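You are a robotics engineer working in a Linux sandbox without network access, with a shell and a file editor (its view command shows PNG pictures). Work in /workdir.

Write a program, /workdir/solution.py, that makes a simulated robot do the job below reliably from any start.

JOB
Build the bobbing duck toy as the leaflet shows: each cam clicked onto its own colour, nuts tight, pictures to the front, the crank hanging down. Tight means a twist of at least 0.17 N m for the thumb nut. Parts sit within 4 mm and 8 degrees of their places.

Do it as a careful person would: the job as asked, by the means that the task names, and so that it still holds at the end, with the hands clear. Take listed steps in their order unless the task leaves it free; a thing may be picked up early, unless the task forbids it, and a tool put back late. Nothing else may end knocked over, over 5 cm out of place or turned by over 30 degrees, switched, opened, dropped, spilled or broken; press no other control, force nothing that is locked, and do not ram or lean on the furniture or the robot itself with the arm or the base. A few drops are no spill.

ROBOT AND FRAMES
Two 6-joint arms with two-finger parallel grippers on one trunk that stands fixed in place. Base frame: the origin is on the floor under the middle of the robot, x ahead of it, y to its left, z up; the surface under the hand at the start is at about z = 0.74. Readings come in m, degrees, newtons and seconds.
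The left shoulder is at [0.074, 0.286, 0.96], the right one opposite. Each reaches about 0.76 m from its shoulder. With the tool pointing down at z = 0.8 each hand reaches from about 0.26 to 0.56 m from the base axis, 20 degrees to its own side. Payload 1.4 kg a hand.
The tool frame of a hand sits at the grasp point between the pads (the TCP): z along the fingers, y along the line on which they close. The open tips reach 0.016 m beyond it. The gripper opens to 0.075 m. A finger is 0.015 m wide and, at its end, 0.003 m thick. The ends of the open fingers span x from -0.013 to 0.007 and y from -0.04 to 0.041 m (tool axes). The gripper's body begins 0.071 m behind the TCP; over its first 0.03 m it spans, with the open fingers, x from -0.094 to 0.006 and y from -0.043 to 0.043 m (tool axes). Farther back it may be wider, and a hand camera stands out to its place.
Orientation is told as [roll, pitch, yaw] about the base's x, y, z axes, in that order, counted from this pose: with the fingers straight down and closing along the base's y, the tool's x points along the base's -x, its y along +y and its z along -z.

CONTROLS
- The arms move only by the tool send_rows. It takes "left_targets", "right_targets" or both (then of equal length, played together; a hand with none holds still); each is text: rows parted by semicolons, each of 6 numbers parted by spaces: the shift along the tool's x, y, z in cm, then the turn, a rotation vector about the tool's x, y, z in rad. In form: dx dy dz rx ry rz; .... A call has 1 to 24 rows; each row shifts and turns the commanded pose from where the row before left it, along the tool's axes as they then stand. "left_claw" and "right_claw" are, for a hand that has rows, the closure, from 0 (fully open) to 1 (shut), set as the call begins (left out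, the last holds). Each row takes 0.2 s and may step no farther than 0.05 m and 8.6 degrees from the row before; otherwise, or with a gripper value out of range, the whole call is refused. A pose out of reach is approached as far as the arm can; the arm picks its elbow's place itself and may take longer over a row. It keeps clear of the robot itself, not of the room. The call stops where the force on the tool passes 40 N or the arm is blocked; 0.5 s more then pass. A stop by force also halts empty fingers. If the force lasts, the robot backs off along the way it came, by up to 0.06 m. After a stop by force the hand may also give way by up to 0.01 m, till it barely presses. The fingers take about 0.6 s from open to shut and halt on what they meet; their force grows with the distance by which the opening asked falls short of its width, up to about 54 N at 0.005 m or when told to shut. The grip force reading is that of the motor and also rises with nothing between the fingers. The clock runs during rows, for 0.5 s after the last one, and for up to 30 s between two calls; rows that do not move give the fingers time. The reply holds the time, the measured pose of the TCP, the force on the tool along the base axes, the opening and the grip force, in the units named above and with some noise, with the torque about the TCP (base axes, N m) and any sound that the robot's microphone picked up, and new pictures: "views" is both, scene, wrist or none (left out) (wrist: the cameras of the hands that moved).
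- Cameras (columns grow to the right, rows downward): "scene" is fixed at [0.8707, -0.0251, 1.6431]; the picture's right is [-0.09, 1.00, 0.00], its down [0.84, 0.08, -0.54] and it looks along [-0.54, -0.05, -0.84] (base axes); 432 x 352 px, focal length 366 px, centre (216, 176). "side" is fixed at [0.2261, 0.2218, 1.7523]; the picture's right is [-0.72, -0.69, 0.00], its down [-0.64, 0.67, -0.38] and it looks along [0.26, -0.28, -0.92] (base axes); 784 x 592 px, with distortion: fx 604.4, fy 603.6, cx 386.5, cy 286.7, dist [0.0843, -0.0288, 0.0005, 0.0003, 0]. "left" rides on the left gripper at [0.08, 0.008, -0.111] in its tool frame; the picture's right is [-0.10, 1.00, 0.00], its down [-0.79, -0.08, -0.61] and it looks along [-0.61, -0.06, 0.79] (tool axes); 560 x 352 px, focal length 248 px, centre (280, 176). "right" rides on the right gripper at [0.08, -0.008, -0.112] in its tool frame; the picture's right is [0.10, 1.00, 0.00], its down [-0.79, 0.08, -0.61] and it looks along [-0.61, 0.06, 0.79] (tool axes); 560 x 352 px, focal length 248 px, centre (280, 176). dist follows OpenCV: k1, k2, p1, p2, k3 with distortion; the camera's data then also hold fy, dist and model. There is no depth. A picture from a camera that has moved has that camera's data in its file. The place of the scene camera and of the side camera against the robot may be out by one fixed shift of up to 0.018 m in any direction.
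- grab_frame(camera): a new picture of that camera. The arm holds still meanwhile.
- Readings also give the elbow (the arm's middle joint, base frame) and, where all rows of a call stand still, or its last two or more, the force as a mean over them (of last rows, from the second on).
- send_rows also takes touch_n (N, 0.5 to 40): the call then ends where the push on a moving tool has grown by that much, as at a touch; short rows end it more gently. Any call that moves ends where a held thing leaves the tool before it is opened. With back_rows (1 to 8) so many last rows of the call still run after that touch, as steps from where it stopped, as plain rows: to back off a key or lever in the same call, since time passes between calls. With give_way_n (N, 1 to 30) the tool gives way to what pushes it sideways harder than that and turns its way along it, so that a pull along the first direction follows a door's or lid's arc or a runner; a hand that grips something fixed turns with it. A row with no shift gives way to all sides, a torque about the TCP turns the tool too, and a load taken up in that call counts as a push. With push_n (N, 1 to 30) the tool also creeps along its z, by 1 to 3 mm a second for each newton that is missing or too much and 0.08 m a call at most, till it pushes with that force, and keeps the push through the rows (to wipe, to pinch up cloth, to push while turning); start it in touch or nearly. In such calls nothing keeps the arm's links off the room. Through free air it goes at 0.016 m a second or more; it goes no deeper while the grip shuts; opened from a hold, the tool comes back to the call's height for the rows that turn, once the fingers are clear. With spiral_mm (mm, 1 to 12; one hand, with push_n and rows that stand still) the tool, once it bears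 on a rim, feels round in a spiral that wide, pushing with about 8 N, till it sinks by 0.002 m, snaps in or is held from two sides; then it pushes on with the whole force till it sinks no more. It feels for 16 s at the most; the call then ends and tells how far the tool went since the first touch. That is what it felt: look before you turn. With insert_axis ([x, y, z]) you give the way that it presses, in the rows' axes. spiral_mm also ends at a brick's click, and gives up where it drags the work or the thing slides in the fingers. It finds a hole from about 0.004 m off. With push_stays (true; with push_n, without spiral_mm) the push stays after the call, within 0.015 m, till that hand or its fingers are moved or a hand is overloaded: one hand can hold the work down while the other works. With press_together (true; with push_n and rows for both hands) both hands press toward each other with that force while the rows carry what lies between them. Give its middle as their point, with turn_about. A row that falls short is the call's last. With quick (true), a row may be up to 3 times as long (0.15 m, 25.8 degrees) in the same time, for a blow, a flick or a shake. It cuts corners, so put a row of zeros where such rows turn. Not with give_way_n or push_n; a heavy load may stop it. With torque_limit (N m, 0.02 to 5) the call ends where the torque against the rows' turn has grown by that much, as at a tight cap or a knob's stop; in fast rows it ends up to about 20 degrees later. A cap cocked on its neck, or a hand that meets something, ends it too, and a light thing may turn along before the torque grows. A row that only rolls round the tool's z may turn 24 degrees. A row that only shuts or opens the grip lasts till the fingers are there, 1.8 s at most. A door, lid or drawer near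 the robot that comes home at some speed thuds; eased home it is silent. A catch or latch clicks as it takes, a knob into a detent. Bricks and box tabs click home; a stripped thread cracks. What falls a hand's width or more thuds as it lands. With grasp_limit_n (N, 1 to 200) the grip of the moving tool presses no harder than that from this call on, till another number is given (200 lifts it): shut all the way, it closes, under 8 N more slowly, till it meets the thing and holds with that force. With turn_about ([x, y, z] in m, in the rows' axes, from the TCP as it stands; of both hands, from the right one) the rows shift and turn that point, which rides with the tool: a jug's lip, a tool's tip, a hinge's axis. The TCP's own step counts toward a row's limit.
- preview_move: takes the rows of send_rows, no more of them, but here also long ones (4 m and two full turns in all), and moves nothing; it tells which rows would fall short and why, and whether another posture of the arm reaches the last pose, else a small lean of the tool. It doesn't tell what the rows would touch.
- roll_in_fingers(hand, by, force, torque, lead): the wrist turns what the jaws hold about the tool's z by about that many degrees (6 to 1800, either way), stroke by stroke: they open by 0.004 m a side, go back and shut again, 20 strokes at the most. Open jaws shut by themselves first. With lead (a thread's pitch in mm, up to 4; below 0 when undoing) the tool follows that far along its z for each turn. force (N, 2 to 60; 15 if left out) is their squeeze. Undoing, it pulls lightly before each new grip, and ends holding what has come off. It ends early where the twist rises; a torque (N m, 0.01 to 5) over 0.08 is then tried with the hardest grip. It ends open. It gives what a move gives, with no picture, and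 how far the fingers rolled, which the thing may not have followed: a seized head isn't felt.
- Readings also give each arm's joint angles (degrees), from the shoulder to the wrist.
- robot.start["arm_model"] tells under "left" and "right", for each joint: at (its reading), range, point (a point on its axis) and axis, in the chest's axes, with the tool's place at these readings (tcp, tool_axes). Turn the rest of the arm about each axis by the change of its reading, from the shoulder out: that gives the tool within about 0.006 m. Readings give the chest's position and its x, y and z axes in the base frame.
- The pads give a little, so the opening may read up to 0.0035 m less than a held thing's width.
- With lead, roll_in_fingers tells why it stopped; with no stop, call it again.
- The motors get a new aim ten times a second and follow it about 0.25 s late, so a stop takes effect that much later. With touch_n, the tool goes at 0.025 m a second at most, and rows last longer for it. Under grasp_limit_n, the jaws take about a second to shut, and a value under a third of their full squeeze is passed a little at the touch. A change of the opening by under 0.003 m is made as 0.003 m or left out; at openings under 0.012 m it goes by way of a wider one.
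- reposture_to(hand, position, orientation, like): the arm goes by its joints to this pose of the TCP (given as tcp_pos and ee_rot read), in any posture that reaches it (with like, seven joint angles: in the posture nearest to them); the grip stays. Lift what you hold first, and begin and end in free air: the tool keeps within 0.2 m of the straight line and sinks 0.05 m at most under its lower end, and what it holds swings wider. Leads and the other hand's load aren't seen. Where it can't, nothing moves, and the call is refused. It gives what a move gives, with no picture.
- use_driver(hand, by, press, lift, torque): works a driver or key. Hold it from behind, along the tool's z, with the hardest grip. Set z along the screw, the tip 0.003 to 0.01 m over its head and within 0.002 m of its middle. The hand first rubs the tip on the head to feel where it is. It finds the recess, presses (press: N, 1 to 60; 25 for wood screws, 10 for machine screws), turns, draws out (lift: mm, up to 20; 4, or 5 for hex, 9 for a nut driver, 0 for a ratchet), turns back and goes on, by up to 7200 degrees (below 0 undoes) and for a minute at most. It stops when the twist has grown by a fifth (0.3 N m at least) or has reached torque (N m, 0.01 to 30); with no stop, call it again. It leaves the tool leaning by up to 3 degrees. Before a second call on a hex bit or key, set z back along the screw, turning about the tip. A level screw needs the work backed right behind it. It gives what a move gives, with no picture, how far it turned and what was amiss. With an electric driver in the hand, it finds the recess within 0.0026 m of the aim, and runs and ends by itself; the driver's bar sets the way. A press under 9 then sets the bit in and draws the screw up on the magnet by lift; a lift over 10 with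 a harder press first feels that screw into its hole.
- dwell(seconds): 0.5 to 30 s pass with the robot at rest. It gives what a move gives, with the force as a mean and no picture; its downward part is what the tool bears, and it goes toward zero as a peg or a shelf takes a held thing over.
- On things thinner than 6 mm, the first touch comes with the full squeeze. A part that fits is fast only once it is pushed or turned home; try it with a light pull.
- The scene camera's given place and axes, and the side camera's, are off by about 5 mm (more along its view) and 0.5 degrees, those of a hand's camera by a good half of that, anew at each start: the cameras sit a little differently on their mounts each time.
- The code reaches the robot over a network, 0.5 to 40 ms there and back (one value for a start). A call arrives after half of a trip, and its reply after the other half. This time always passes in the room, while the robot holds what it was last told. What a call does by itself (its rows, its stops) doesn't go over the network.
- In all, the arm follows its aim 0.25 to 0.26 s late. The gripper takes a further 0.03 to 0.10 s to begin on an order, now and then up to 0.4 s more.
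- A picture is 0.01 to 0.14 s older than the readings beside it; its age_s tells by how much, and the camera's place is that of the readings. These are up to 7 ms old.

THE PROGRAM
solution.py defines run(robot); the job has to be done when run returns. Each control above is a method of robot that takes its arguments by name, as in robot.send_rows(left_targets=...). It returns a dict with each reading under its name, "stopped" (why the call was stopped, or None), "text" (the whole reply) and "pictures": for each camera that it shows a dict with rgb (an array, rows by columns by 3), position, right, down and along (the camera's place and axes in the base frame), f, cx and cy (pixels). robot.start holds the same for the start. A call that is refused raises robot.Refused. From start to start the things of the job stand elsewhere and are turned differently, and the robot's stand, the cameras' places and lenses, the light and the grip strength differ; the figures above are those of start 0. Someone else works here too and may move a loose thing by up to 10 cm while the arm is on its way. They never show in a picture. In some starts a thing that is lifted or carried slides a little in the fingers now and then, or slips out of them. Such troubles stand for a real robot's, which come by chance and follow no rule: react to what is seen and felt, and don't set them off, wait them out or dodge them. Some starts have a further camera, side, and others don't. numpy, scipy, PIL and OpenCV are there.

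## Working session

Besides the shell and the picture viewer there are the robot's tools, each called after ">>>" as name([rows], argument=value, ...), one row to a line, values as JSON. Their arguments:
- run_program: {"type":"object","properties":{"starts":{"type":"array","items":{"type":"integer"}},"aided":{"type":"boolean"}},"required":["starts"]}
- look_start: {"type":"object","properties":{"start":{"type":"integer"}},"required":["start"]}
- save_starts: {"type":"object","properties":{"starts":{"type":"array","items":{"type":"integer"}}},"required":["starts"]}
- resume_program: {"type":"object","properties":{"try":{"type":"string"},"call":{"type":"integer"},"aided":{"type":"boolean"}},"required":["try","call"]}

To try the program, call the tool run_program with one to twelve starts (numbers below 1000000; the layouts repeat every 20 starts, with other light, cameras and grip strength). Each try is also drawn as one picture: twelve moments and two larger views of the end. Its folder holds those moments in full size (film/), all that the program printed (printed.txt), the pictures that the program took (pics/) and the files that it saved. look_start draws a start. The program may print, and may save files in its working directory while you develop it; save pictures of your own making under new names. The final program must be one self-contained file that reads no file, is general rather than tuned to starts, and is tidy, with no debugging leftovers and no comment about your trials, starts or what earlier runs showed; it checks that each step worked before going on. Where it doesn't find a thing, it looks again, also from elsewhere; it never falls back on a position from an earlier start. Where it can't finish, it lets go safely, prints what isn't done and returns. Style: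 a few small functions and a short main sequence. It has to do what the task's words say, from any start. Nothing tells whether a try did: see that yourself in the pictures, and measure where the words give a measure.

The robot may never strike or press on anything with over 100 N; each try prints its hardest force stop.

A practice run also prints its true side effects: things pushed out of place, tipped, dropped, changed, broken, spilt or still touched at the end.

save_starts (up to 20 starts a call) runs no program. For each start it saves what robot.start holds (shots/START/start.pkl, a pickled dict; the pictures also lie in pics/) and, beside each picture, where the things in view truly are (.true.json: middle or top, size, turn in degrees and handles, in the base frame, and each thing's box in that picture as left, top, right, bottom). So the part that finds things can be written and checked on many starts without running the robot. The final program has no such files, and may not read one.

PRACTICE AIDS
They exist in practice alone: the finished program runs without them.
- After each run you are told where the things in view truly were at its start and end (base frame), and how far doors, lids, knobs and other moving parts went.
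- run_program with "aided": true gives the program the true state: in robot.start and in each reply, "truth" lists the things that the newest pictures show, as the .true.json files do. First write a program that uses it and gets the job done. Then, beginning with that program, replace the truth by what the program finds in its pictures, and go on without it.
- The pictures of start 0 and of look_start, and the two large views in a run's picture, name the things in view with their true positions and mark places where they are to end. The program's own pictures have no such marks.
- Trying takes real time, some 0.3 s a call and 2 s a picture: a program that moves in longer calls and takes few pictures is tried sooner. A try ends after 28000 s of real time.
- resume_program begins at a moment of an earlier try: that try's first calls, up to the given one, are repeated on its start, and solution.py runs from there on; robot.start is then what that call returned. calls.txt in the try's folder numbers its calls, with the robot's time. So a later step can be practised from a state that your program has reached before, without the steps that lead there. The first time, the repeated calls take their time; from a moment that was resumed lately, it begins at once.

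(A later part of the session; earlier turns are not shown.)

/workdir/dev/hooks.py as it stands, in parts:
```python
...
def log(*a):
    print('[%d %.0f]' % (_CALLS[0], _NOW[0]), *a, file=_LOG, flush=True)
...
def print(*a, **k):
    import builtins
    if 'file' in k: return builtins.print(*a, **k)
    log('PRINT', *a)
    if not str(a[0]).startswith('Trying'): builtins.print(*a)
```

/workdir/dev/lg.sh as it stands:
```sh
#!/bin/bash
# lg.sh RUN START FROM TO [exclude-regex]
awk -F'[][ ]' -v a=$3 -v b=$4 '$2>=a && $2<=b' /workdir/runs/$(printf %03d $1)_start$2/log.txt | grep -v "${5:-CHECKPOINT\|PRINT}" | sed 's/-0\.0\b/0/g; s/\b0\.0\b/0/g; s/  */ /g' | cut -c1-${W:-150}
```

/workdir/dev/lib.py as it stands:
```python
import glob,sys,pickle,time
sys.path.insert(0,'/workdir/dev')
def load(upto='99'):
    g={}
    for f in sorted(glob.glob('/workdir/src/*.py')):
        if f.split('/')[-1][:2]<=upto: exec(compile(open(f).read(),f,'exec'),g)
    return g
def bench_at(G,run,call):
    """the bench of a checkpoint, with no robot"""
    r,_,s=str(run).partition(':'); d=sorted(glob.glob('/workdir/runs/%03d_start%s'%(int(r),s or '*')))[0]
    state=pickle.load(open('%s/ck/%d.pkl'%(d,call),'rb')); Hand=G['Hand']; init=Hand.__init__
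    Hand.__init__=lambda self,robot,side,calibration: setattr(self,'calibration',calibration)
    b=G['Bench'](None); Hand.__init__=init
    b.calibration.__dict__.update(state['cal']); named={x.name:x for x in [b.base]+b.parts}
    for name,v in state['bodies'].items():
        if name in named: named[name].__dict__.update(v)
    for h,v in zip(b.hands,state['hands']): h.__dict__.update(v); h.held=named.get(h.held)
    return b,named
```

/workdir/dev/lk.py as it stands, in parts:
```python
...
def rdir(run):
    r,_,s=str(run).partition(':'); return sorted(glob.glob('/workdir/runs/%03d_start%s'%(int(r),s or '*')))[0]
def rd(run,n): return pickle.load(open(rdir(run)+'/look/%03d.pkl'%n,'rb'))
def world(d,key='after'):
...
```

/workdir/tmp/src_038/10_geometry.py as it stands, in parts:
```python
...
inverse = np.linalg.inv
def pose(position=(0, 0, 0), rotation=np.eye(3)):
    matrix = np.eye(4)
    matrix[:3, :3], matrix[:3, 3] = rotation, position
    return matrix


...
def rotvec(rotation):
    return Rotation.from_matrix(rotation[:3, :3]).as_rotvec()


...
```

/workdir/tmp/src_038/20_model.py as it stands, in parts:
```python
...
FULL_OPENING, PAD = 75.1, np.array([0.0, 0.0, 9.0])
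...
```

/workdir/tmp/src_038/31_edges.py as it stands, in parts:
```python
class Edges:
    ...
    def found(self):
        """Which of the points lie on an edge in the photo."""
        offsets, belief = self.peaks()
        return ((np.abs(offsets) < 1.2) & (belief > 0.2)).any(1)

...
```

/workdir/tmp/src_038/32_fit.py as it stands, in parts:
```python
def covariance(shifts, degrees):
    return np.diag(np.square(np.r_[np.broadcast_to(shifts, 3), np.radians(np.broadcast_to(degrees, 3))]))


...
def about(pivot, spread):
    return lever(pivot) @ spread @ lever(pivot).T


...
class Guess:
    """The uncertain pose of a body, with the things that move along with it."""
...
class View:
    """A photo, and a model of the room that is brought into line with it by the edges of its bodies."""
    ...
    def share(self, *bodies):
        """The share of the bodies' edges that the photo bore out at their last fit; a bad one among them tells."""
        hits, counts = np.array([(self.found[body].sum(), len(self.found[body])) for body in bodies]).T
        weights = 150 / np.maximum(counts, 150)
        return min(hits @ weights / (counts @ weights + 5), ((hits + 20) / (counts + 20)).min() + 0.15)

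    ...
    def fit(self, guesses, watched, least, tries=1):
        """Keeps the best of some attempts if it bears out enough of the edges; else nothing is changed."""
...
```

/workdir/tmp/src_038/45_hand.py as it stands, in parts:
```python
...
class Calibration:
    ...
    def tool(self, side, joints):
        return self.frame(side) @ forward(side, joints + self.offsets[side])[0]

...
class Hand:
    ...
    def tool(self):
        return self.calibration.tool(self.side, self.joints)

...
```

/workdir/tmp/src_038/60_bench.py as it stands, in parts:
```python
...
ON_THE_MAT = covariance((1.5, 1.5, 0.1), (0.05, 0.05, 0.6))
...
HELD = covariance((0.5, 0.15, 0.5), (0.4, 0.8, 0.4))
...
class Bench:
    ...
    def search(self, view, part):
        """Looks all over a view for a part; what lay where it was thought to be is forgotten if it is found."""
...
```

```bash
cd /workdir && cat > dev/t32.py <<'E'
import glob,re,sys,numpy as np,collections
rows=collections.defaultdict(list)
for d in sorted(glob.glob('runs/%03d_start*'%int(sys.argv[1]))):
    held=None; seen=set()
    for l in open(d+'/log.txt'):
        m=re.match(r'\[(\d+) (\d+)\] (.*)',l)
        if not m: continue
        x=m.group(3).strip()
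        if x.startswith('put '): held=x[4:].split(' ->')[0]; mat='-> mat' in x
        if x.startswith('slide_in ['): hs=[]
        if x.startswith('press') and held:
            v=re.findall(r'\((\S+) (\S+) (\S+) \|',x); hs.append((x.split()[1],float(v[-2][2]),float(v[-1][2])))
        if x.startswith('slide_in ->') and held and not mat and held not in seen:
            ok='True' in x
            if ok: seen.add(held)
            rows[held.split()[-1]].append((ok,hs))
for k,v in rows.items():
    if k=='cam': continue
    for ok in (True,False):
        r=[hs for o,hs in v if o==ok]
        easy=[h for h in r if len(h)==1 and ok]
        print(k,ok,'easy %d: %s'%(len(easy),np.percentile([h[0][1] for h in easy],[0,50,100]).round(1)) if easy else '', ' '.join('[%s]'%(' '.join(['%.1f'%h[0][1]]+['%s:%.1f'%(f,b) for f,a,b in (h if len(h)<4 else [h[0],h[1],h[-1]])]+['n%d'%len(h)]*(len(h)>3))) for h in r if h not in easy)[:700])
E
python3 dev/t32.py 38
```

```text
cheek True easy 17: [-2.  -0.5  1.4] [10.5 2:4.6 8:-0.4] [10.9 2:4.4 8:-0.4] [12.6 2:6.8 8:-0.5] [11.0 2:2.9 8:0.3] [10.8 2:3.1 8:-0.6]
cheek False  [11.2 2:11.3] [11.4 2:11.4] [11.0 2:10.9] [10.9 2:10.9] [11.5 2:11.8] [12.1 2:12.1] [11.4 2:11.3] [11.5 2:11.3] [11.1 2:11.0] [10.8 2:10.2 8:9.4 22:4.5 n16] [9.9 8:9.6 8:9.0 22:4.7 n15] [12.3 2:12.5] [11.7 2:11.7]
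shaft True easy 10: [-0.8 -0.2  1.3] [34.2 2:22.7 4:-0.1]
shaft False  [31.6 2:28.3 4:20.6 8:1.8 n11]
deck True easy 6: [-0.5 -0.4 15.4] [11.1 4:10.8 4:10.1 8:-0.6 n7] [28.0 2:18.4 4:0.8] [8.8 4:2.2 4:-0.7] [8.8 4:8.6 4:8.7 8:0.3 n9]
deck False  [12.3 4:12.1 4:11.8 8:11.3 n10] [27.7 2:27.7] [27.0 4:26.9 4:26.9 8:26.0 n10] [29.1 2:29.0] [27.4 4:27.2 4:27.1 8:25.7 n10] [27.3 4:27.4 4:27.2 8:26.1 n10] [29.4 2:29.2] [15.1 4:14.6 4:14.5 8:13.1 n10]
nut True easy 19: [-1.9 -0.1  3.9] 
nut False  [4.3 4:4.3 4:4.3 4:4.4 n5] [3.9 4:4.1 4:4.1 4:3.8 n5] [3.9 4:3.8 4:4.2 4:4.2 n5] [3.8 4:3.8 4:4.2 4:4.1 n5] [4.3 4:4.0 4:4.2 4:4.1 n5] [4.0 4:3.5 4:3.8 4:3.8 n5] [5.6 2:4.2 4:4.1 4:4.2 n6] [4.2 4:3.9 4:4.1 4:3.6 n5] [4.3 4:4.1 4:4.2 4:3.8 n5] [4.1 4:3.8 4:3.9 4:3.5 n5] [4.1 4:4.1 4:4.1 4:4.1 n5] [4.0 4:4.1 4:4.1 4:4.0 n5] [3.8 4:4.0 4:3.9 4:3.6 n5] [4.2 4:3.8 4:4.6 4:4.1 n5] [4.1 4:4.0 4:4.0 4:4.0 n5] [3.8 4:3.7 4:3.8 4:4.0 n5] [8.6 2:8.7] [8.1 2:7.9] [8.4 2:8.3] [8.0 2:7.9]
wave True easy 14: [-1.6 -1.  -0.2] [4.3 2:4.5 2:4.3 2:4.1 n5] [10.9 2:1.9 2:-1.0]
wave False  
rod True easy 19: [-2.1 -1.2  0.6] [24.4 2:18.6 4:-0.9] [24.7 2:16.0 4:-2.3]
rod False  [32.5 2:32.4] [33.0 2:32.9] [30.4 4:30.3 4:29.9 8:29.7 n10] [30.8 4:30.8 4:30.3 8:29.8 n10] [30.3 4:30.1 4:30.0 8:29.7 n10] [30.6 4:30.8 4:30.5 8:30.3 n10] [31.1 4:30.5 4:30.4 8:29.8 n10] [30.4 4:30.3 4:30.3 8:30.0 n10] [30.9 4:30.8 4:30.6 8:30.2 n10] [31.7 2:31.5 4:31.0 8:30.4 n11] [31.9 2:31.1 4:31.2 8:30.3 n11] [31.9 2:30.5 4:30.8 8:30.0 n11] [32.0 2:31.1 4:30.8 8:29.8 n11] [34.4 2:34.2] [34.6 2:33.9] [34.5 2:34.3] [34.0 2:33.4 4:33.4 8:32.7 n11] [34.3 2:34.1] [34.3 2:33.7] [32.7 2:32.4] [35.0 2:34.7] [34.4 2:34.3]
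duck True easy 15: [-2.  -1.   0.3] 
duck False  [11.9 2:11.8] [12.7 2:12.4] [12.2 2:12.1] [12.5 2:12.9]
bulrush True easy 4: [-2.5  1.2  1.6] 
bulrush False  
```

```bash
cd /workdir && grep -n "carry pond deck\|carry left nut" runs/038_start32/log.txt runs/038_start27/log.txt | cut -c1-90; W=140 dev/lg.sh 38 32 268 310 | head -32; echo; W=140 dev/lg.sh 38 27 170 262 "CHECKPOINT\|PRINT\|press 8\|press 4 ((0, -\|press 4 ((-\|press 4 ((1" | head -52
```

```text
runs/038_start32/log.txt:281:[272 465] CHECKPOINT carry pond deck call 272
runs/038_start32/log.txt:309:[307 513] CHECKPOINT carry left nut call 307
runs/038_start27/log.txt:161:[167 295] CHECKPOINT carry pond deck call 167
runs/038_start27/log.txt:237:[273 412] CHECKPOINT carry left nut call 273
[268 460] SOUND ['heard: snap']
[268 460] press 19 () (-1.2 -0.2 -0.2 | 0.1 0.3 -0.1) -> (-0.8 -0.4 -0.9 | -0.1 0.5 -0.1) [1.9, 1.1, 18.6]
[272 465] LOOK 49 r (0.4 -0.8 -0.5 | -0.1 0 -0.1) 0.99/367 0.97/143 0.97/205 
[272 465] fit crank shaft ok 0.91/69 (0.1 -0.2 0 | 0 1.3 -0.1) s1
[272 465] turn 5.3
[272 465] fit crank shaft ok 0.89/77 (0 0 0 | 0 -0.2 -0.1) s0
[272 465] fit red cam ok 0.89/50 (0 -0.2 -0.5 | 0.3 -0.5 0) s1
[272 465] DONE red cam (-0.5 -1.2 -0.1 | 0.3 4.7 -0.1)
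[272 465] take pond deck right w58 lean 6 leeway 24
[275 471] LOOK 50 r (0.4 1.5 -0.2 | 0.4 0.1 0.1) 0.93/345 0.91/113 0.98/281 
[275 471] fit pond deck ok 0.93/338 (-0.2 0.1 0 | 0.1 0 -0.1) s1
[278 475] LOOK 51 r (0.2 0.2 0.3 | 0 0 0) 0.94/239 0.66/62 0.99/264 
[278 475] fit pond deck ok 0.95/371 (-0.1 0 0.1 | 0 0.1 0.1) s1
[280 478] LOOK 52 r (0 0.3 0.1 | 0 0 0.1) 0.86/197 0.75/4 0.99/269 
[280 478] fit pond deck ok 0.95/440 (0 -0.1 0.1 | -0.1 0.2 0) s2
[283 483] take -> width 57.7/57.7 grasp off (0.1 0 -3.3 | 0 -0.1 0)
[283 483] put pond deck -> base (0 0 88.0 | 0 0 0)
[285 487] LOOK 53 r (-0.7 -0.5 -0.7 | -0.2 0.2 0) 0.96/552 0.89/47 1.00/1 
[285 487] fit pond deck ok 0.84/446 (0.3 0.3 -0.2 | 0.6 -1.1 -0.1) s3
[289 490] LOOK 54 r (-0.3 0.6 0.3 | 0 0 0.1) 0.97/571 0.77/52 0.00/0 
[289 490] fit pond deck ok 0.83/445 (0.2 0.2 -0.1 | 0.5 -1.1 0) s3
[290 491] slide_in [0. 0.] from (0 0.4 32.2 | 0.1 0.1 0)
[295 499] press 4 ((0, 0, 0),) (0.3 0.8 8.8 | 0.5 -0.3 0.2) -> (0.1 0.8 8.6 | 0.7 -0.4 0.3) [-0.8, -0.4, 8.0]
[296 500] press 4 ((0, 1.5, 0),) (0.1 0.8 8.6 | 0.7 -0.4 0.3) -> (0.2 1.0 8.7 | 0.9 -0.2 0.3) [-2.1, -1.0, 5.3]
[297 501] press 4 ((0, -1.5, 0),) (0.2 1.0 8.7 | 0.9 -0.2 0.3) -> (-0.2 1.1 8.7 | 1.4 -1.2 0.2) [1.7, 2.7, 7.5]
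[298 502] press 4 ((1.5, 0, 0),) (-0.2 1.1 8.7 | 1.4 -1.2 0.2) -> (0.4 1.0 8.5 | 2.3 -1.9 0.2) [0.9, 2.2, 7.3]
[299 503] press 4 ((-1.5, 0, 0),) (0.4 1.0 8.5 | 2.3 -1.9 0.2) -> (0.1 1.3 8.5 | 1.6 -2.1 0.2) [-1.6, -2.9, 5.6]
[300 504] press 8 ((0, 0, 0),) (0.1 1.3 8.5 | 1.6 -2.1 0.2) -> (0.2 1.4 8.0 | 1.6 -2.1 0.3) [1.9, 1.1, 11.7]
[301 505] press 8 ((0, 1.5, 0),) (0.2 1.4 8.0 | 1.6 -2.1 0.3) -> (0.4 1.0 8.0 | 1.6 -1.6 0.3) [-2.0, -1.7, 8.7]
[302 506] press 8 ((0, -1.5, 0),) (0.4 1.0 8.0 | 1.6 -1.6 0.3) -> (0 1.6 7.9 | 2.2 -2.8 0.3) [-2.1, -2.0, 9.0]
[303 508] press 8 ((1.5, 0, 0),) (0 1.6 7.9 | 2.2 -2.8 0.3) -> (0.4 1.1 0.3 | 3.1 -3.3 0.1) [2.6, 3.3, 8.7]
[303 508] slide_in -> True (0.4 1.1 0.3 | 3.1 -3.3 0.1)

[170 301] LOOK 34 r (0.5 1.9 0.3 | 0.4 -0.1 0.1) 0.95/225 0.74/34 0.99/270 
[170 301] fit pond deck ok 0.94/404 (-0.3 0.1 0.1 | 0 0.2 0) s1
[172 304] LOOK 35 r (0.1 0.3 0.1 | 0.1 -0.1 0) 0.90/210 1.00/3 0.96/290 
[172 304] fit pond deck ok 0.93/429 (-0.1 0 0.1 | 0 0.1 0.1) s1
[176 310] take -> width 58.1/58.1 grasp off (0.3 0 -5.0 | 0 0.1 0)
[176 310] put pond deck -> base (0 0 88.0 | 0 0 0)
[178 314] LOOK 36 r (-0.7 -0.4 -1.3 | -0.1 0.3 -0.1) 0.98/562 0.89/56 0.00/0 
[178 314] fit pond deck ok 0.79/429 (0.1 0.7 -0.9 | 1.4 -0.9 0.4) s4
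[181 317] LOOK 37 r (0.1 0.3 0.3 | 0.1 -0.1 0) 0.97/573 0.74/62 1.00/2 
[181 317] fit pond deck ok 0.83/430 (0.2 0.7 -0.9 | 1.3 -1.2 0.3) s4
[187 321] slide_in [0. 0.] from (-0.1 0 32.5 | 0 0.1 0.2)
[189 324] press 2 () (1.0 0.5 27.7 | 0.2 -0.3 -0.1) -> (1.1 0.3 27.7 | 0.3 -0.5 0) [1.4, 1.6, 6.8]
[189 324] slide_in -> False (1.1 0.3 27.7 | 0.3 -0.5 0)
[191 326] LOOK 38 r (-0.2 0.4 -0.4 | 0.1 0 0.1) 0.98/572 0.73/59 1.00/2 base(0.8 1.4 0 | 0 0 0.2) 
[191 326] fit pond deck ok 0.83/412 (0.2 0.7 -1.3 | 1.7 -1.0 0.3) s4
[196 330] slide_in [0. 0.] from (-0.7 0.1 32.1 | -0.1 0.1 0.1)
[199 334] press 4 ((0, 0, 0),) (0.3 0.6 27.0 | 0 -0.4 0) -> (0.4 0.5 26.9 | 0.1 -0.6 -0.1) [0.9, 1.6, 8.7]
[200 335] press 4 ((0, 1.5, 0),) (0.4 0.5 26.9 | 0.1 -0.6 -0.1) -> (0.4 0.3 26.9 | 0 -0.3 0) [-3.2, -2.2, 5.2]
[208 344] slide_in -> False (0.4 1.0 26.0 | 0.6 -4.6 0)
[210 346] LOOK 39 r (-0.2 -1.0 -0.3 | -0.1 0.1 -0.1) 0.98/578 0.85/71 0.97/40 base(-0.6 0.5 0 | 0 0 -0.2) 
[210 346] fit pond deck ok 0.81/436 (-0.2 -0.5 1.0 | 0.6 -0.3 -0.1) s3
[216 351] slide_in [0. 0.] from (-0.2 -0.4 31.8 | 0.1 0 -0.1)
[218 353] press 2 () (0.6 0.9 29.1 | 0.2 -0.2 0) -> (0.7 0.6 29.0 | 0.2 -0.4 -0.1) [1.4, 1.2, 5.6]
[218 353] slide_in -> False (0.7 0.6 29.0 | 0.2 -0.4 -0.1)
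[220 355] LOOK 40 r (-0.1 0.5 0 | 0 0 0.1) 0.99/582 0.80/60 0.00/0 
[220 355] fit pond deck ok 0.84/425 (0.2 0.6 -0.7 | 1.3 -0.9 0.4) s3
[221 356] slide_in [0. 0.8] from (0.5 1.2 32.7 | 0.1 -0.2 0.1)
[224 360] press 4 ((0, 0, 0),) (1.6 2.4 27.4 | 0.4 -0.8 0.1) -> (1.5 2.2 27.2 | 0.5 -1.0 0) [0.9, 2.2, 8.6]
[225 361] press 4 ((0, 1.5, 0),) (1.5 2.2 27.2 | 0.5 -1.0 0) -> (1.4 2.2 27.1 | 0.3 -0.6 0) [-2.9, -3.2, 5.1]
[233 370] slide_in -> False (1.4 2.6 25.7 | 0.5 -5.6 0.1)
[235 372] LOOK 41 r (-0.2 -0.4 0.1 | 0 0 -0.1) 0.98/584 0.85/73 1.00/39 
[235 372] fit pond deck ok 0.86/411 (0.4 0.5 -0.8 | 1.4 -1.0 0.4) s4
[237 374] slide_in [-0. -0.8] from (-0.3 -0.7 32.9 | -0.1 -0.2 0.2)
[240 378] press 4 ((0, 0, 0),) (0.9 -0.9 27.3 | 0.1 -0.2 -0.1) -> (0.7 -0.6 27.4 | 0.2 -0.5 0) [-0.1, 0, 6.4]
[241 379] press 4 ((0, 1.5, 0),) (0.7 -0.6 27.4 | 0.2 -0.5 0) -> (0.5 -0.5 27.2 | -0.1 0 0) [-3.9, -2.5, 5.8]
[249 388] slide_in -> False (0.6 0.4 26.1 | 0.2 -4.6 0.1)
[251 390] LOOK 42 r (0.1 -0.3 -0.1 | 0 0 0) 0.98/579 0.82/72 1.00/39 base(0.1 0.7 0 | 0 0 0) 
[251 390] fit pond deck ok 0.81/433 (-0.1 -0.5 1.2 | 0.4 -0.2 0) s3
[257 395] slide_in [0.8 0. ] from (-0.4 -0.6 31.3 | -0.3 0.3 0.2)
[259 397] press 2 () (-0.1 -0.5 29.4 | -0.2 0.2 0.2) -> (-0.2 -0.3 29.2 | 0 0 0.1) [-1.4, -0.8, 5.1]
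[259 397] slide_in -> False (-0.2 -0.3 29.2 | 0 0 0.1)
[261 399] LOOK 43 r (-0.2 1.0 -0.1 | 0.1 0 0.1) 0.99/580 0.72/61 0.00/1 
[261 399] fit pond deck ok 0.86/398 (0.3 0.4 -0.4 | 1.2 -1.0 0.4) s3
```

```bash
cd /workdir && python3 dev/lk.py 38:27 37,39 60 0 500 352 1.5
```

```text
(no output)
```

View /workdir/tmp/a.png

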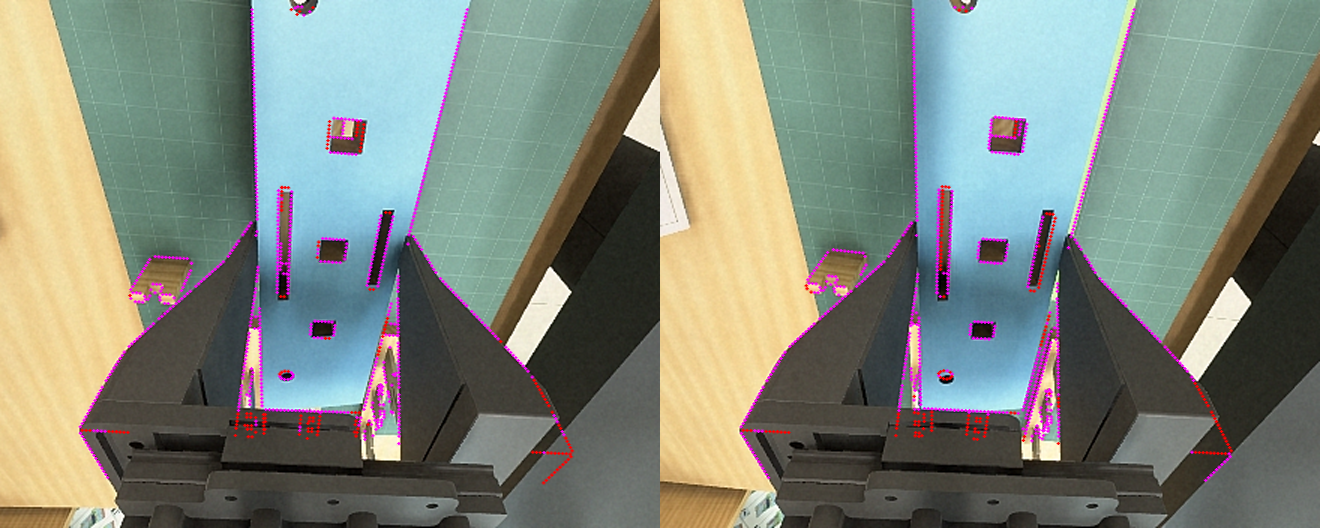

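```bash
cd /workdir && cat > dev/t33.py <<'E'
from lk import *
def d6(a,b):
    r=b[:3,:3]@a[:3,:3].T; return np.r_[b[:3,3]-a[:3,3],np.degrees(rotvec(r))]
for a in sys.argv[1:]:
    run,ns=a.split('/')
    for n in ns.split(','):
        d=rd(run,int(n)); ph,B=world(d); p=B[d['held']]; tool=ph.pose@inverse(d['mount']); first=tool@inverse(d['grasp']); out=[]
        for spread in (HELD,covariance((1,0.5,1),(1.5,1.5,1))):
            p.pose=first; v=View(ph,list(B.values())); g=Guess(p,about(d['grasp']@pose(PAD),spread)); v.fit([g],[p],0.85,1 if spread is HELD else 3) if 0 else v.fit([g],[p],0.3,1)
            v.fit([g],[p],0.3,1)
            out.append('%.2f %s'%(v.share(p),d6(first,p.pose).round(1)))
        print(run,n,*out)
E
python3 dev/t33.py 38:27/36,37,38,39,40,41,42,43 38:32/53,54 38:39/48,49 38:32/6,7,8
```

```text
38:27 36 0.79 [ 0.1  0.7 -0.9  1.4 -0.9  0.4] 0.95 [ 1.6 -0.1  0.  -0.  -8.   0.1]
38:27 37 0.83 [ 0.2  0.7 -0.9  1.3 -1.2  0.3] 0.96 [ 1.6 -0.1 -0.   0.  -7.8  0.3]
38:27 38 0.83 [ 0.2  0.7 -1.3  1.7 -1.1  0.3] 0.94 [ 1.6  0.1 -0.   1.2 -7.5  0.2]
38:27 39 0.81 [-0.2 -0.5  1.   0.6 -0.3 -0.1] 0.93 [ 1.5  0.2  0.1  1.4 -7.2  0.3]
38:27 40 0.84 [ 0.2  0.6 -0.7  1.3 -1.   0.4] 0.94 [ 1.5 -0.1  0.1  0.4 -6.9  0.3]
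38:27 41 0.86 [ 0.4  0.5 -0.8  1.4 -1.   0.4] 0.94 [ 1.4  0.1  0.2  1.  -6.2  0.4]
38:27 42 0.82 [-0.2 -0.6  1.3  0.4 -0.1 -0. ] 0.94 [ 1.3  0.1  0.2  1.3 -5.9  0.4]
38:27 43 0.85 [ 0.3  0.4 -0.3  1.1 -1.   0.4] 0.96 [ 1.3 -0.1  0.2  0.4 -5.7  0.4]
38:32 53 0.84 [ 0.3  0.3 -0.2  0.6 -1.2 -0.1] 0.96 [ 1.1 -0.2  0.3 -0.  -5.5 -0.1]
38:32 54 0.84 [ 0.2  0.2 -0.1  0.5 -1.2 -0. ] 0.96 [ 1.1 -0.2  0.4 -0.1 -5.4 -0. ]
38:39 48 0.81 [ 0.6 -0.4 -0.3 -0.3 -1.3 -0.2] 0.96 [ 1.6  0.5  0.5 -0.1 -6.   0. ]
38:39 49 0.79 [ 0.6 -0.3 -0.4 -0.5 -1.2 -0.2] 0.96 [ 1.6  0.5  0.4 -0.3 -5.9  0.1]
38:32 6 0.88 [ 0.5 -0.8  0.9 -0.1 -0.2  0. ] 0.90 [ 0.5 -0.8  1.  -0.  -0.  -0. ]
38:32 7 0.91 [ 0.5 -0.5  0.9  0.1 -0.2  0.2] 0.89 [ 0.5 -0.4  1.   0.2 -0.   0.4]
38:32 8 0.73 [ 0.8  0.7  0.6  1.3 -0.5 -0. ] 0.71 [ 0.7  1.2  1.2  2.4 -0.3 -0.1]
```

```bash
cd /workdir && python3 dev/lk.py 38:20 90 0 0 560 352 1.2 ; cat > dev/t34.py <<'E'
import glob,re,sys,numpy as np
# base moves by number of points
R=[]
for d in sorted(glob.glob('runs/%03d_start*'%int(sys.argv[1]))):
    for l in open(d+'/log.txt'):
        m=re.search(r'LOOK (\d+) . \(.*?\) \S+ \S+ ([\d.]+)/(\d+) (?:base\((\S+) (\S+) \S+ \| \S+ \S+ (\S+)\))?',l)
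        if m and int(m.group(1))<140: R.append((int(m.group(3)),float(m.group(2)),np.hypot(float(m.group(4) or 0),float(m.group(5) or 0))))
R=np.array(R)
for a,b in((1,5),(5,15),(15,30),(30,60),(60,120),(120,999)):
    s=R[(R[:,0]>=a)&(R[:,0]<b)]; print(a,b,len(s),'moved>0.5: %.2f  >1: %.2f  >2: %.2f'%tuple((s[:,2]>t).mean() for t in(.5,1,2)))
E
python3 dev/t34.py 38
```

```text
1 5 9 moved>0.5: 0.33  >1: 0.11  >2: 0.00
5 15 24 moved>0.5: 0.21  >1: 0.12  >2: 0.00
15 30 103 moved>0.5: 0.42  >1: 0.26  >2: 0.01
30 60 159 moved>0.5: 0.22  >1: 0.08  >2: 0.00
60 120 292 moved>0.5: 0.15  >1: 0.08  >2: 0.00
120 999 560 moved>0.5: 0.11  >1: 0.03  >2: 0.00
```

View /workdir/tmp/a.png

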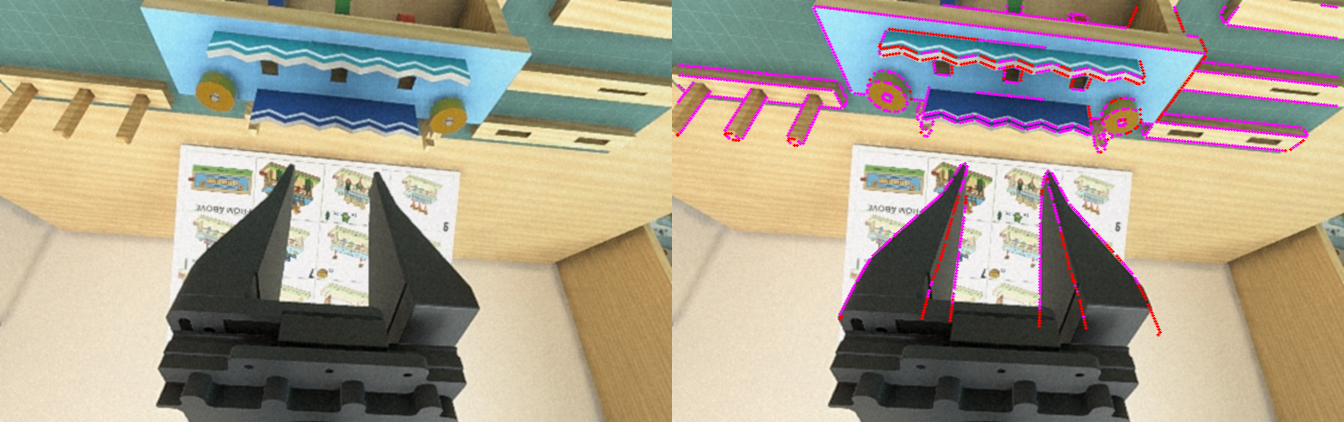

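```bash
cd /workdir && cat > dev/t35.py <<'E'
from lk import *
import os
R=[]
for s in sys.argv[1:]:
    run='38:'+s; N=len(os.listdir(rdir(run)+'/look')); last={}
    for n in range(8,min(N,135),2):
        d=rd(run,n); ph,B=world(d,'poses'); 
        if d['held'] and d['held'] in B: pass
        res=[]
        for mode in (0,1):
            ph,B=world(d,'poses'); v=View(ph,list(B.values()))
            M=[B[k] for k in d['mounted'] if k in B]; frame=[B['base']]+[p for p in M if p.kind in('cheek','deck')]*mode
            riders=[ph,B['finger 1'],B['finger -1']]+([B[d['held']]] if d['held'] else [])
            tool=Guess(B['palm'],d['spread'],riders); g=Guess(B['base'],ON_THE_MAT,M)
            ok=v.fit([tool,g],[B['mat'],B['racks'],*frame],0.72,2)
            res.append((ok,B['base'].pose[:2,3].copy(),[(b.name[:6],round(v.found[b].mean(),2) if len(v.found[b]) else 1,len(v.found[b])) for b in frame],v.share(B['mat'],B['racks'],*frame)))
        R.append((s,n,res))
        if not res[1][0] or res[1][3]<0.78: print(s,n,res[0][0],res[1][0],round(res[1][3],2),res[1][2])
for mode in (0,1):
    j=np.array([np.linalg.norm(b[2][mode][1]-a[2][mode][1]) for a,b in zip(R,R[1:]) if a[0]==b[0]])
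    print(mode,'jitter',np.percentile(j,[50,75,90,97]).round(2),'n<30',np.mean([sum(x[2] for x in r[2][mode][2]) in range(1,30) for r in R]))
E
(python3 dev/t35.py 20 21 23 27 > tmp/o1.txt &  python3 dev/t35.py 28 35 38 39 > tmp/o2.txt; wait); cat tmp/o1.txt tmp/o2.txt | cut -c1-170
```

```text
23 84 True True 0.75 [('base', np.float64(0.28), 25), ('right ', 1, 0), ('left c', np.float64(0.0), 2), ('pond d', 1, 0)]
27 134 True True 0.77 [('base', np.float64(0.99), 228), ('right ', np.float64(0.5), 64), ('left c', 1, 0), ('pond d', np.float64(0.97), 137)]
0 jitter [0.35 0.73 1.38 1.8 ] n<30 0.14516129032258066
1 jitter [0.47 0.83 1.32 2.01] n<30 0.04838709677419355
35 52 True True 0.77 [('base', np.float64(0.93), 68), ('right ', np.float64(0.72), 25), ('left c', np.float64(0.67), 15), ('pond d', np.float64(0.27), 22)]
38 24 True True 0.76 [('base', np.float64(0.92), 229), ('right ', np.float64(0.89), 150), ('left c', np.float64(0.46), 52)]
38 114 True True 0.76 [('base', np.float64(0.97), 165), ('right ', np.float64(0.24), 21), ('left c', np.float64(1.0), 27), ('pond d', np.float64(1.0), 348)]
39 12 True False 0.66 [('base', np.float64(0.95), 250), ('right ', np.float64(0.28), 43)]
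39 74 True False 0.63 [('base', np.float64(0.97), 195), ('right ', np.float64(0.26), 46), ('left c', np.float64(1.0), 16), ('pond d', np.float64(0.95), 300)]
39 76 True False 0.64 [('base', np.float64(0.98), 199), ('right ', np.float64(0.27), 48), ('left c', np.float64(1.0), 22), ('pond d', np.float64(0.95), 293)]
39 78 True False 0.53 [('base', np.float64(0.98), 195), ('right ', np.float64(0.11), 46), ('left c', np.float64(1.0), 22), ('pond d', np.float64(0.95), 293)]
39 80 True False 0.53 [('base', np.float64(0.97), 217), ('right ', np.float64(0.11), 45), ('left c', np.float64(1.0), 22), ('pond d', np.float64(0.95), 289)]
39 82 True False 0.59 [('base', np.float64(0.98), 214), ('right ', np.float64(0.21), 48), ('left c', np.float64(1.0), 23), ('pond d', np.float64(0.96), 287)]
39 84 True False 0.56 [('base', np.float64(0.97), 227), ('right ', np.float64(0.17), 48), ('left c', np.float64(1.0), 12), ('pond d', np.float64(0.94), 285)]
39 122 True True 0.76 [('base', np.float64(0.0), 13), ('right ', 1, 0), ('left c', 1, 0), ('pond d', 1, 0)]
0 jitter [0.29 0.52 0.82 1.43] n<30 0.08641975308641975
1 jitter [0.33 0.64 1.12 1.56] n<30 0.03292181069958848
```

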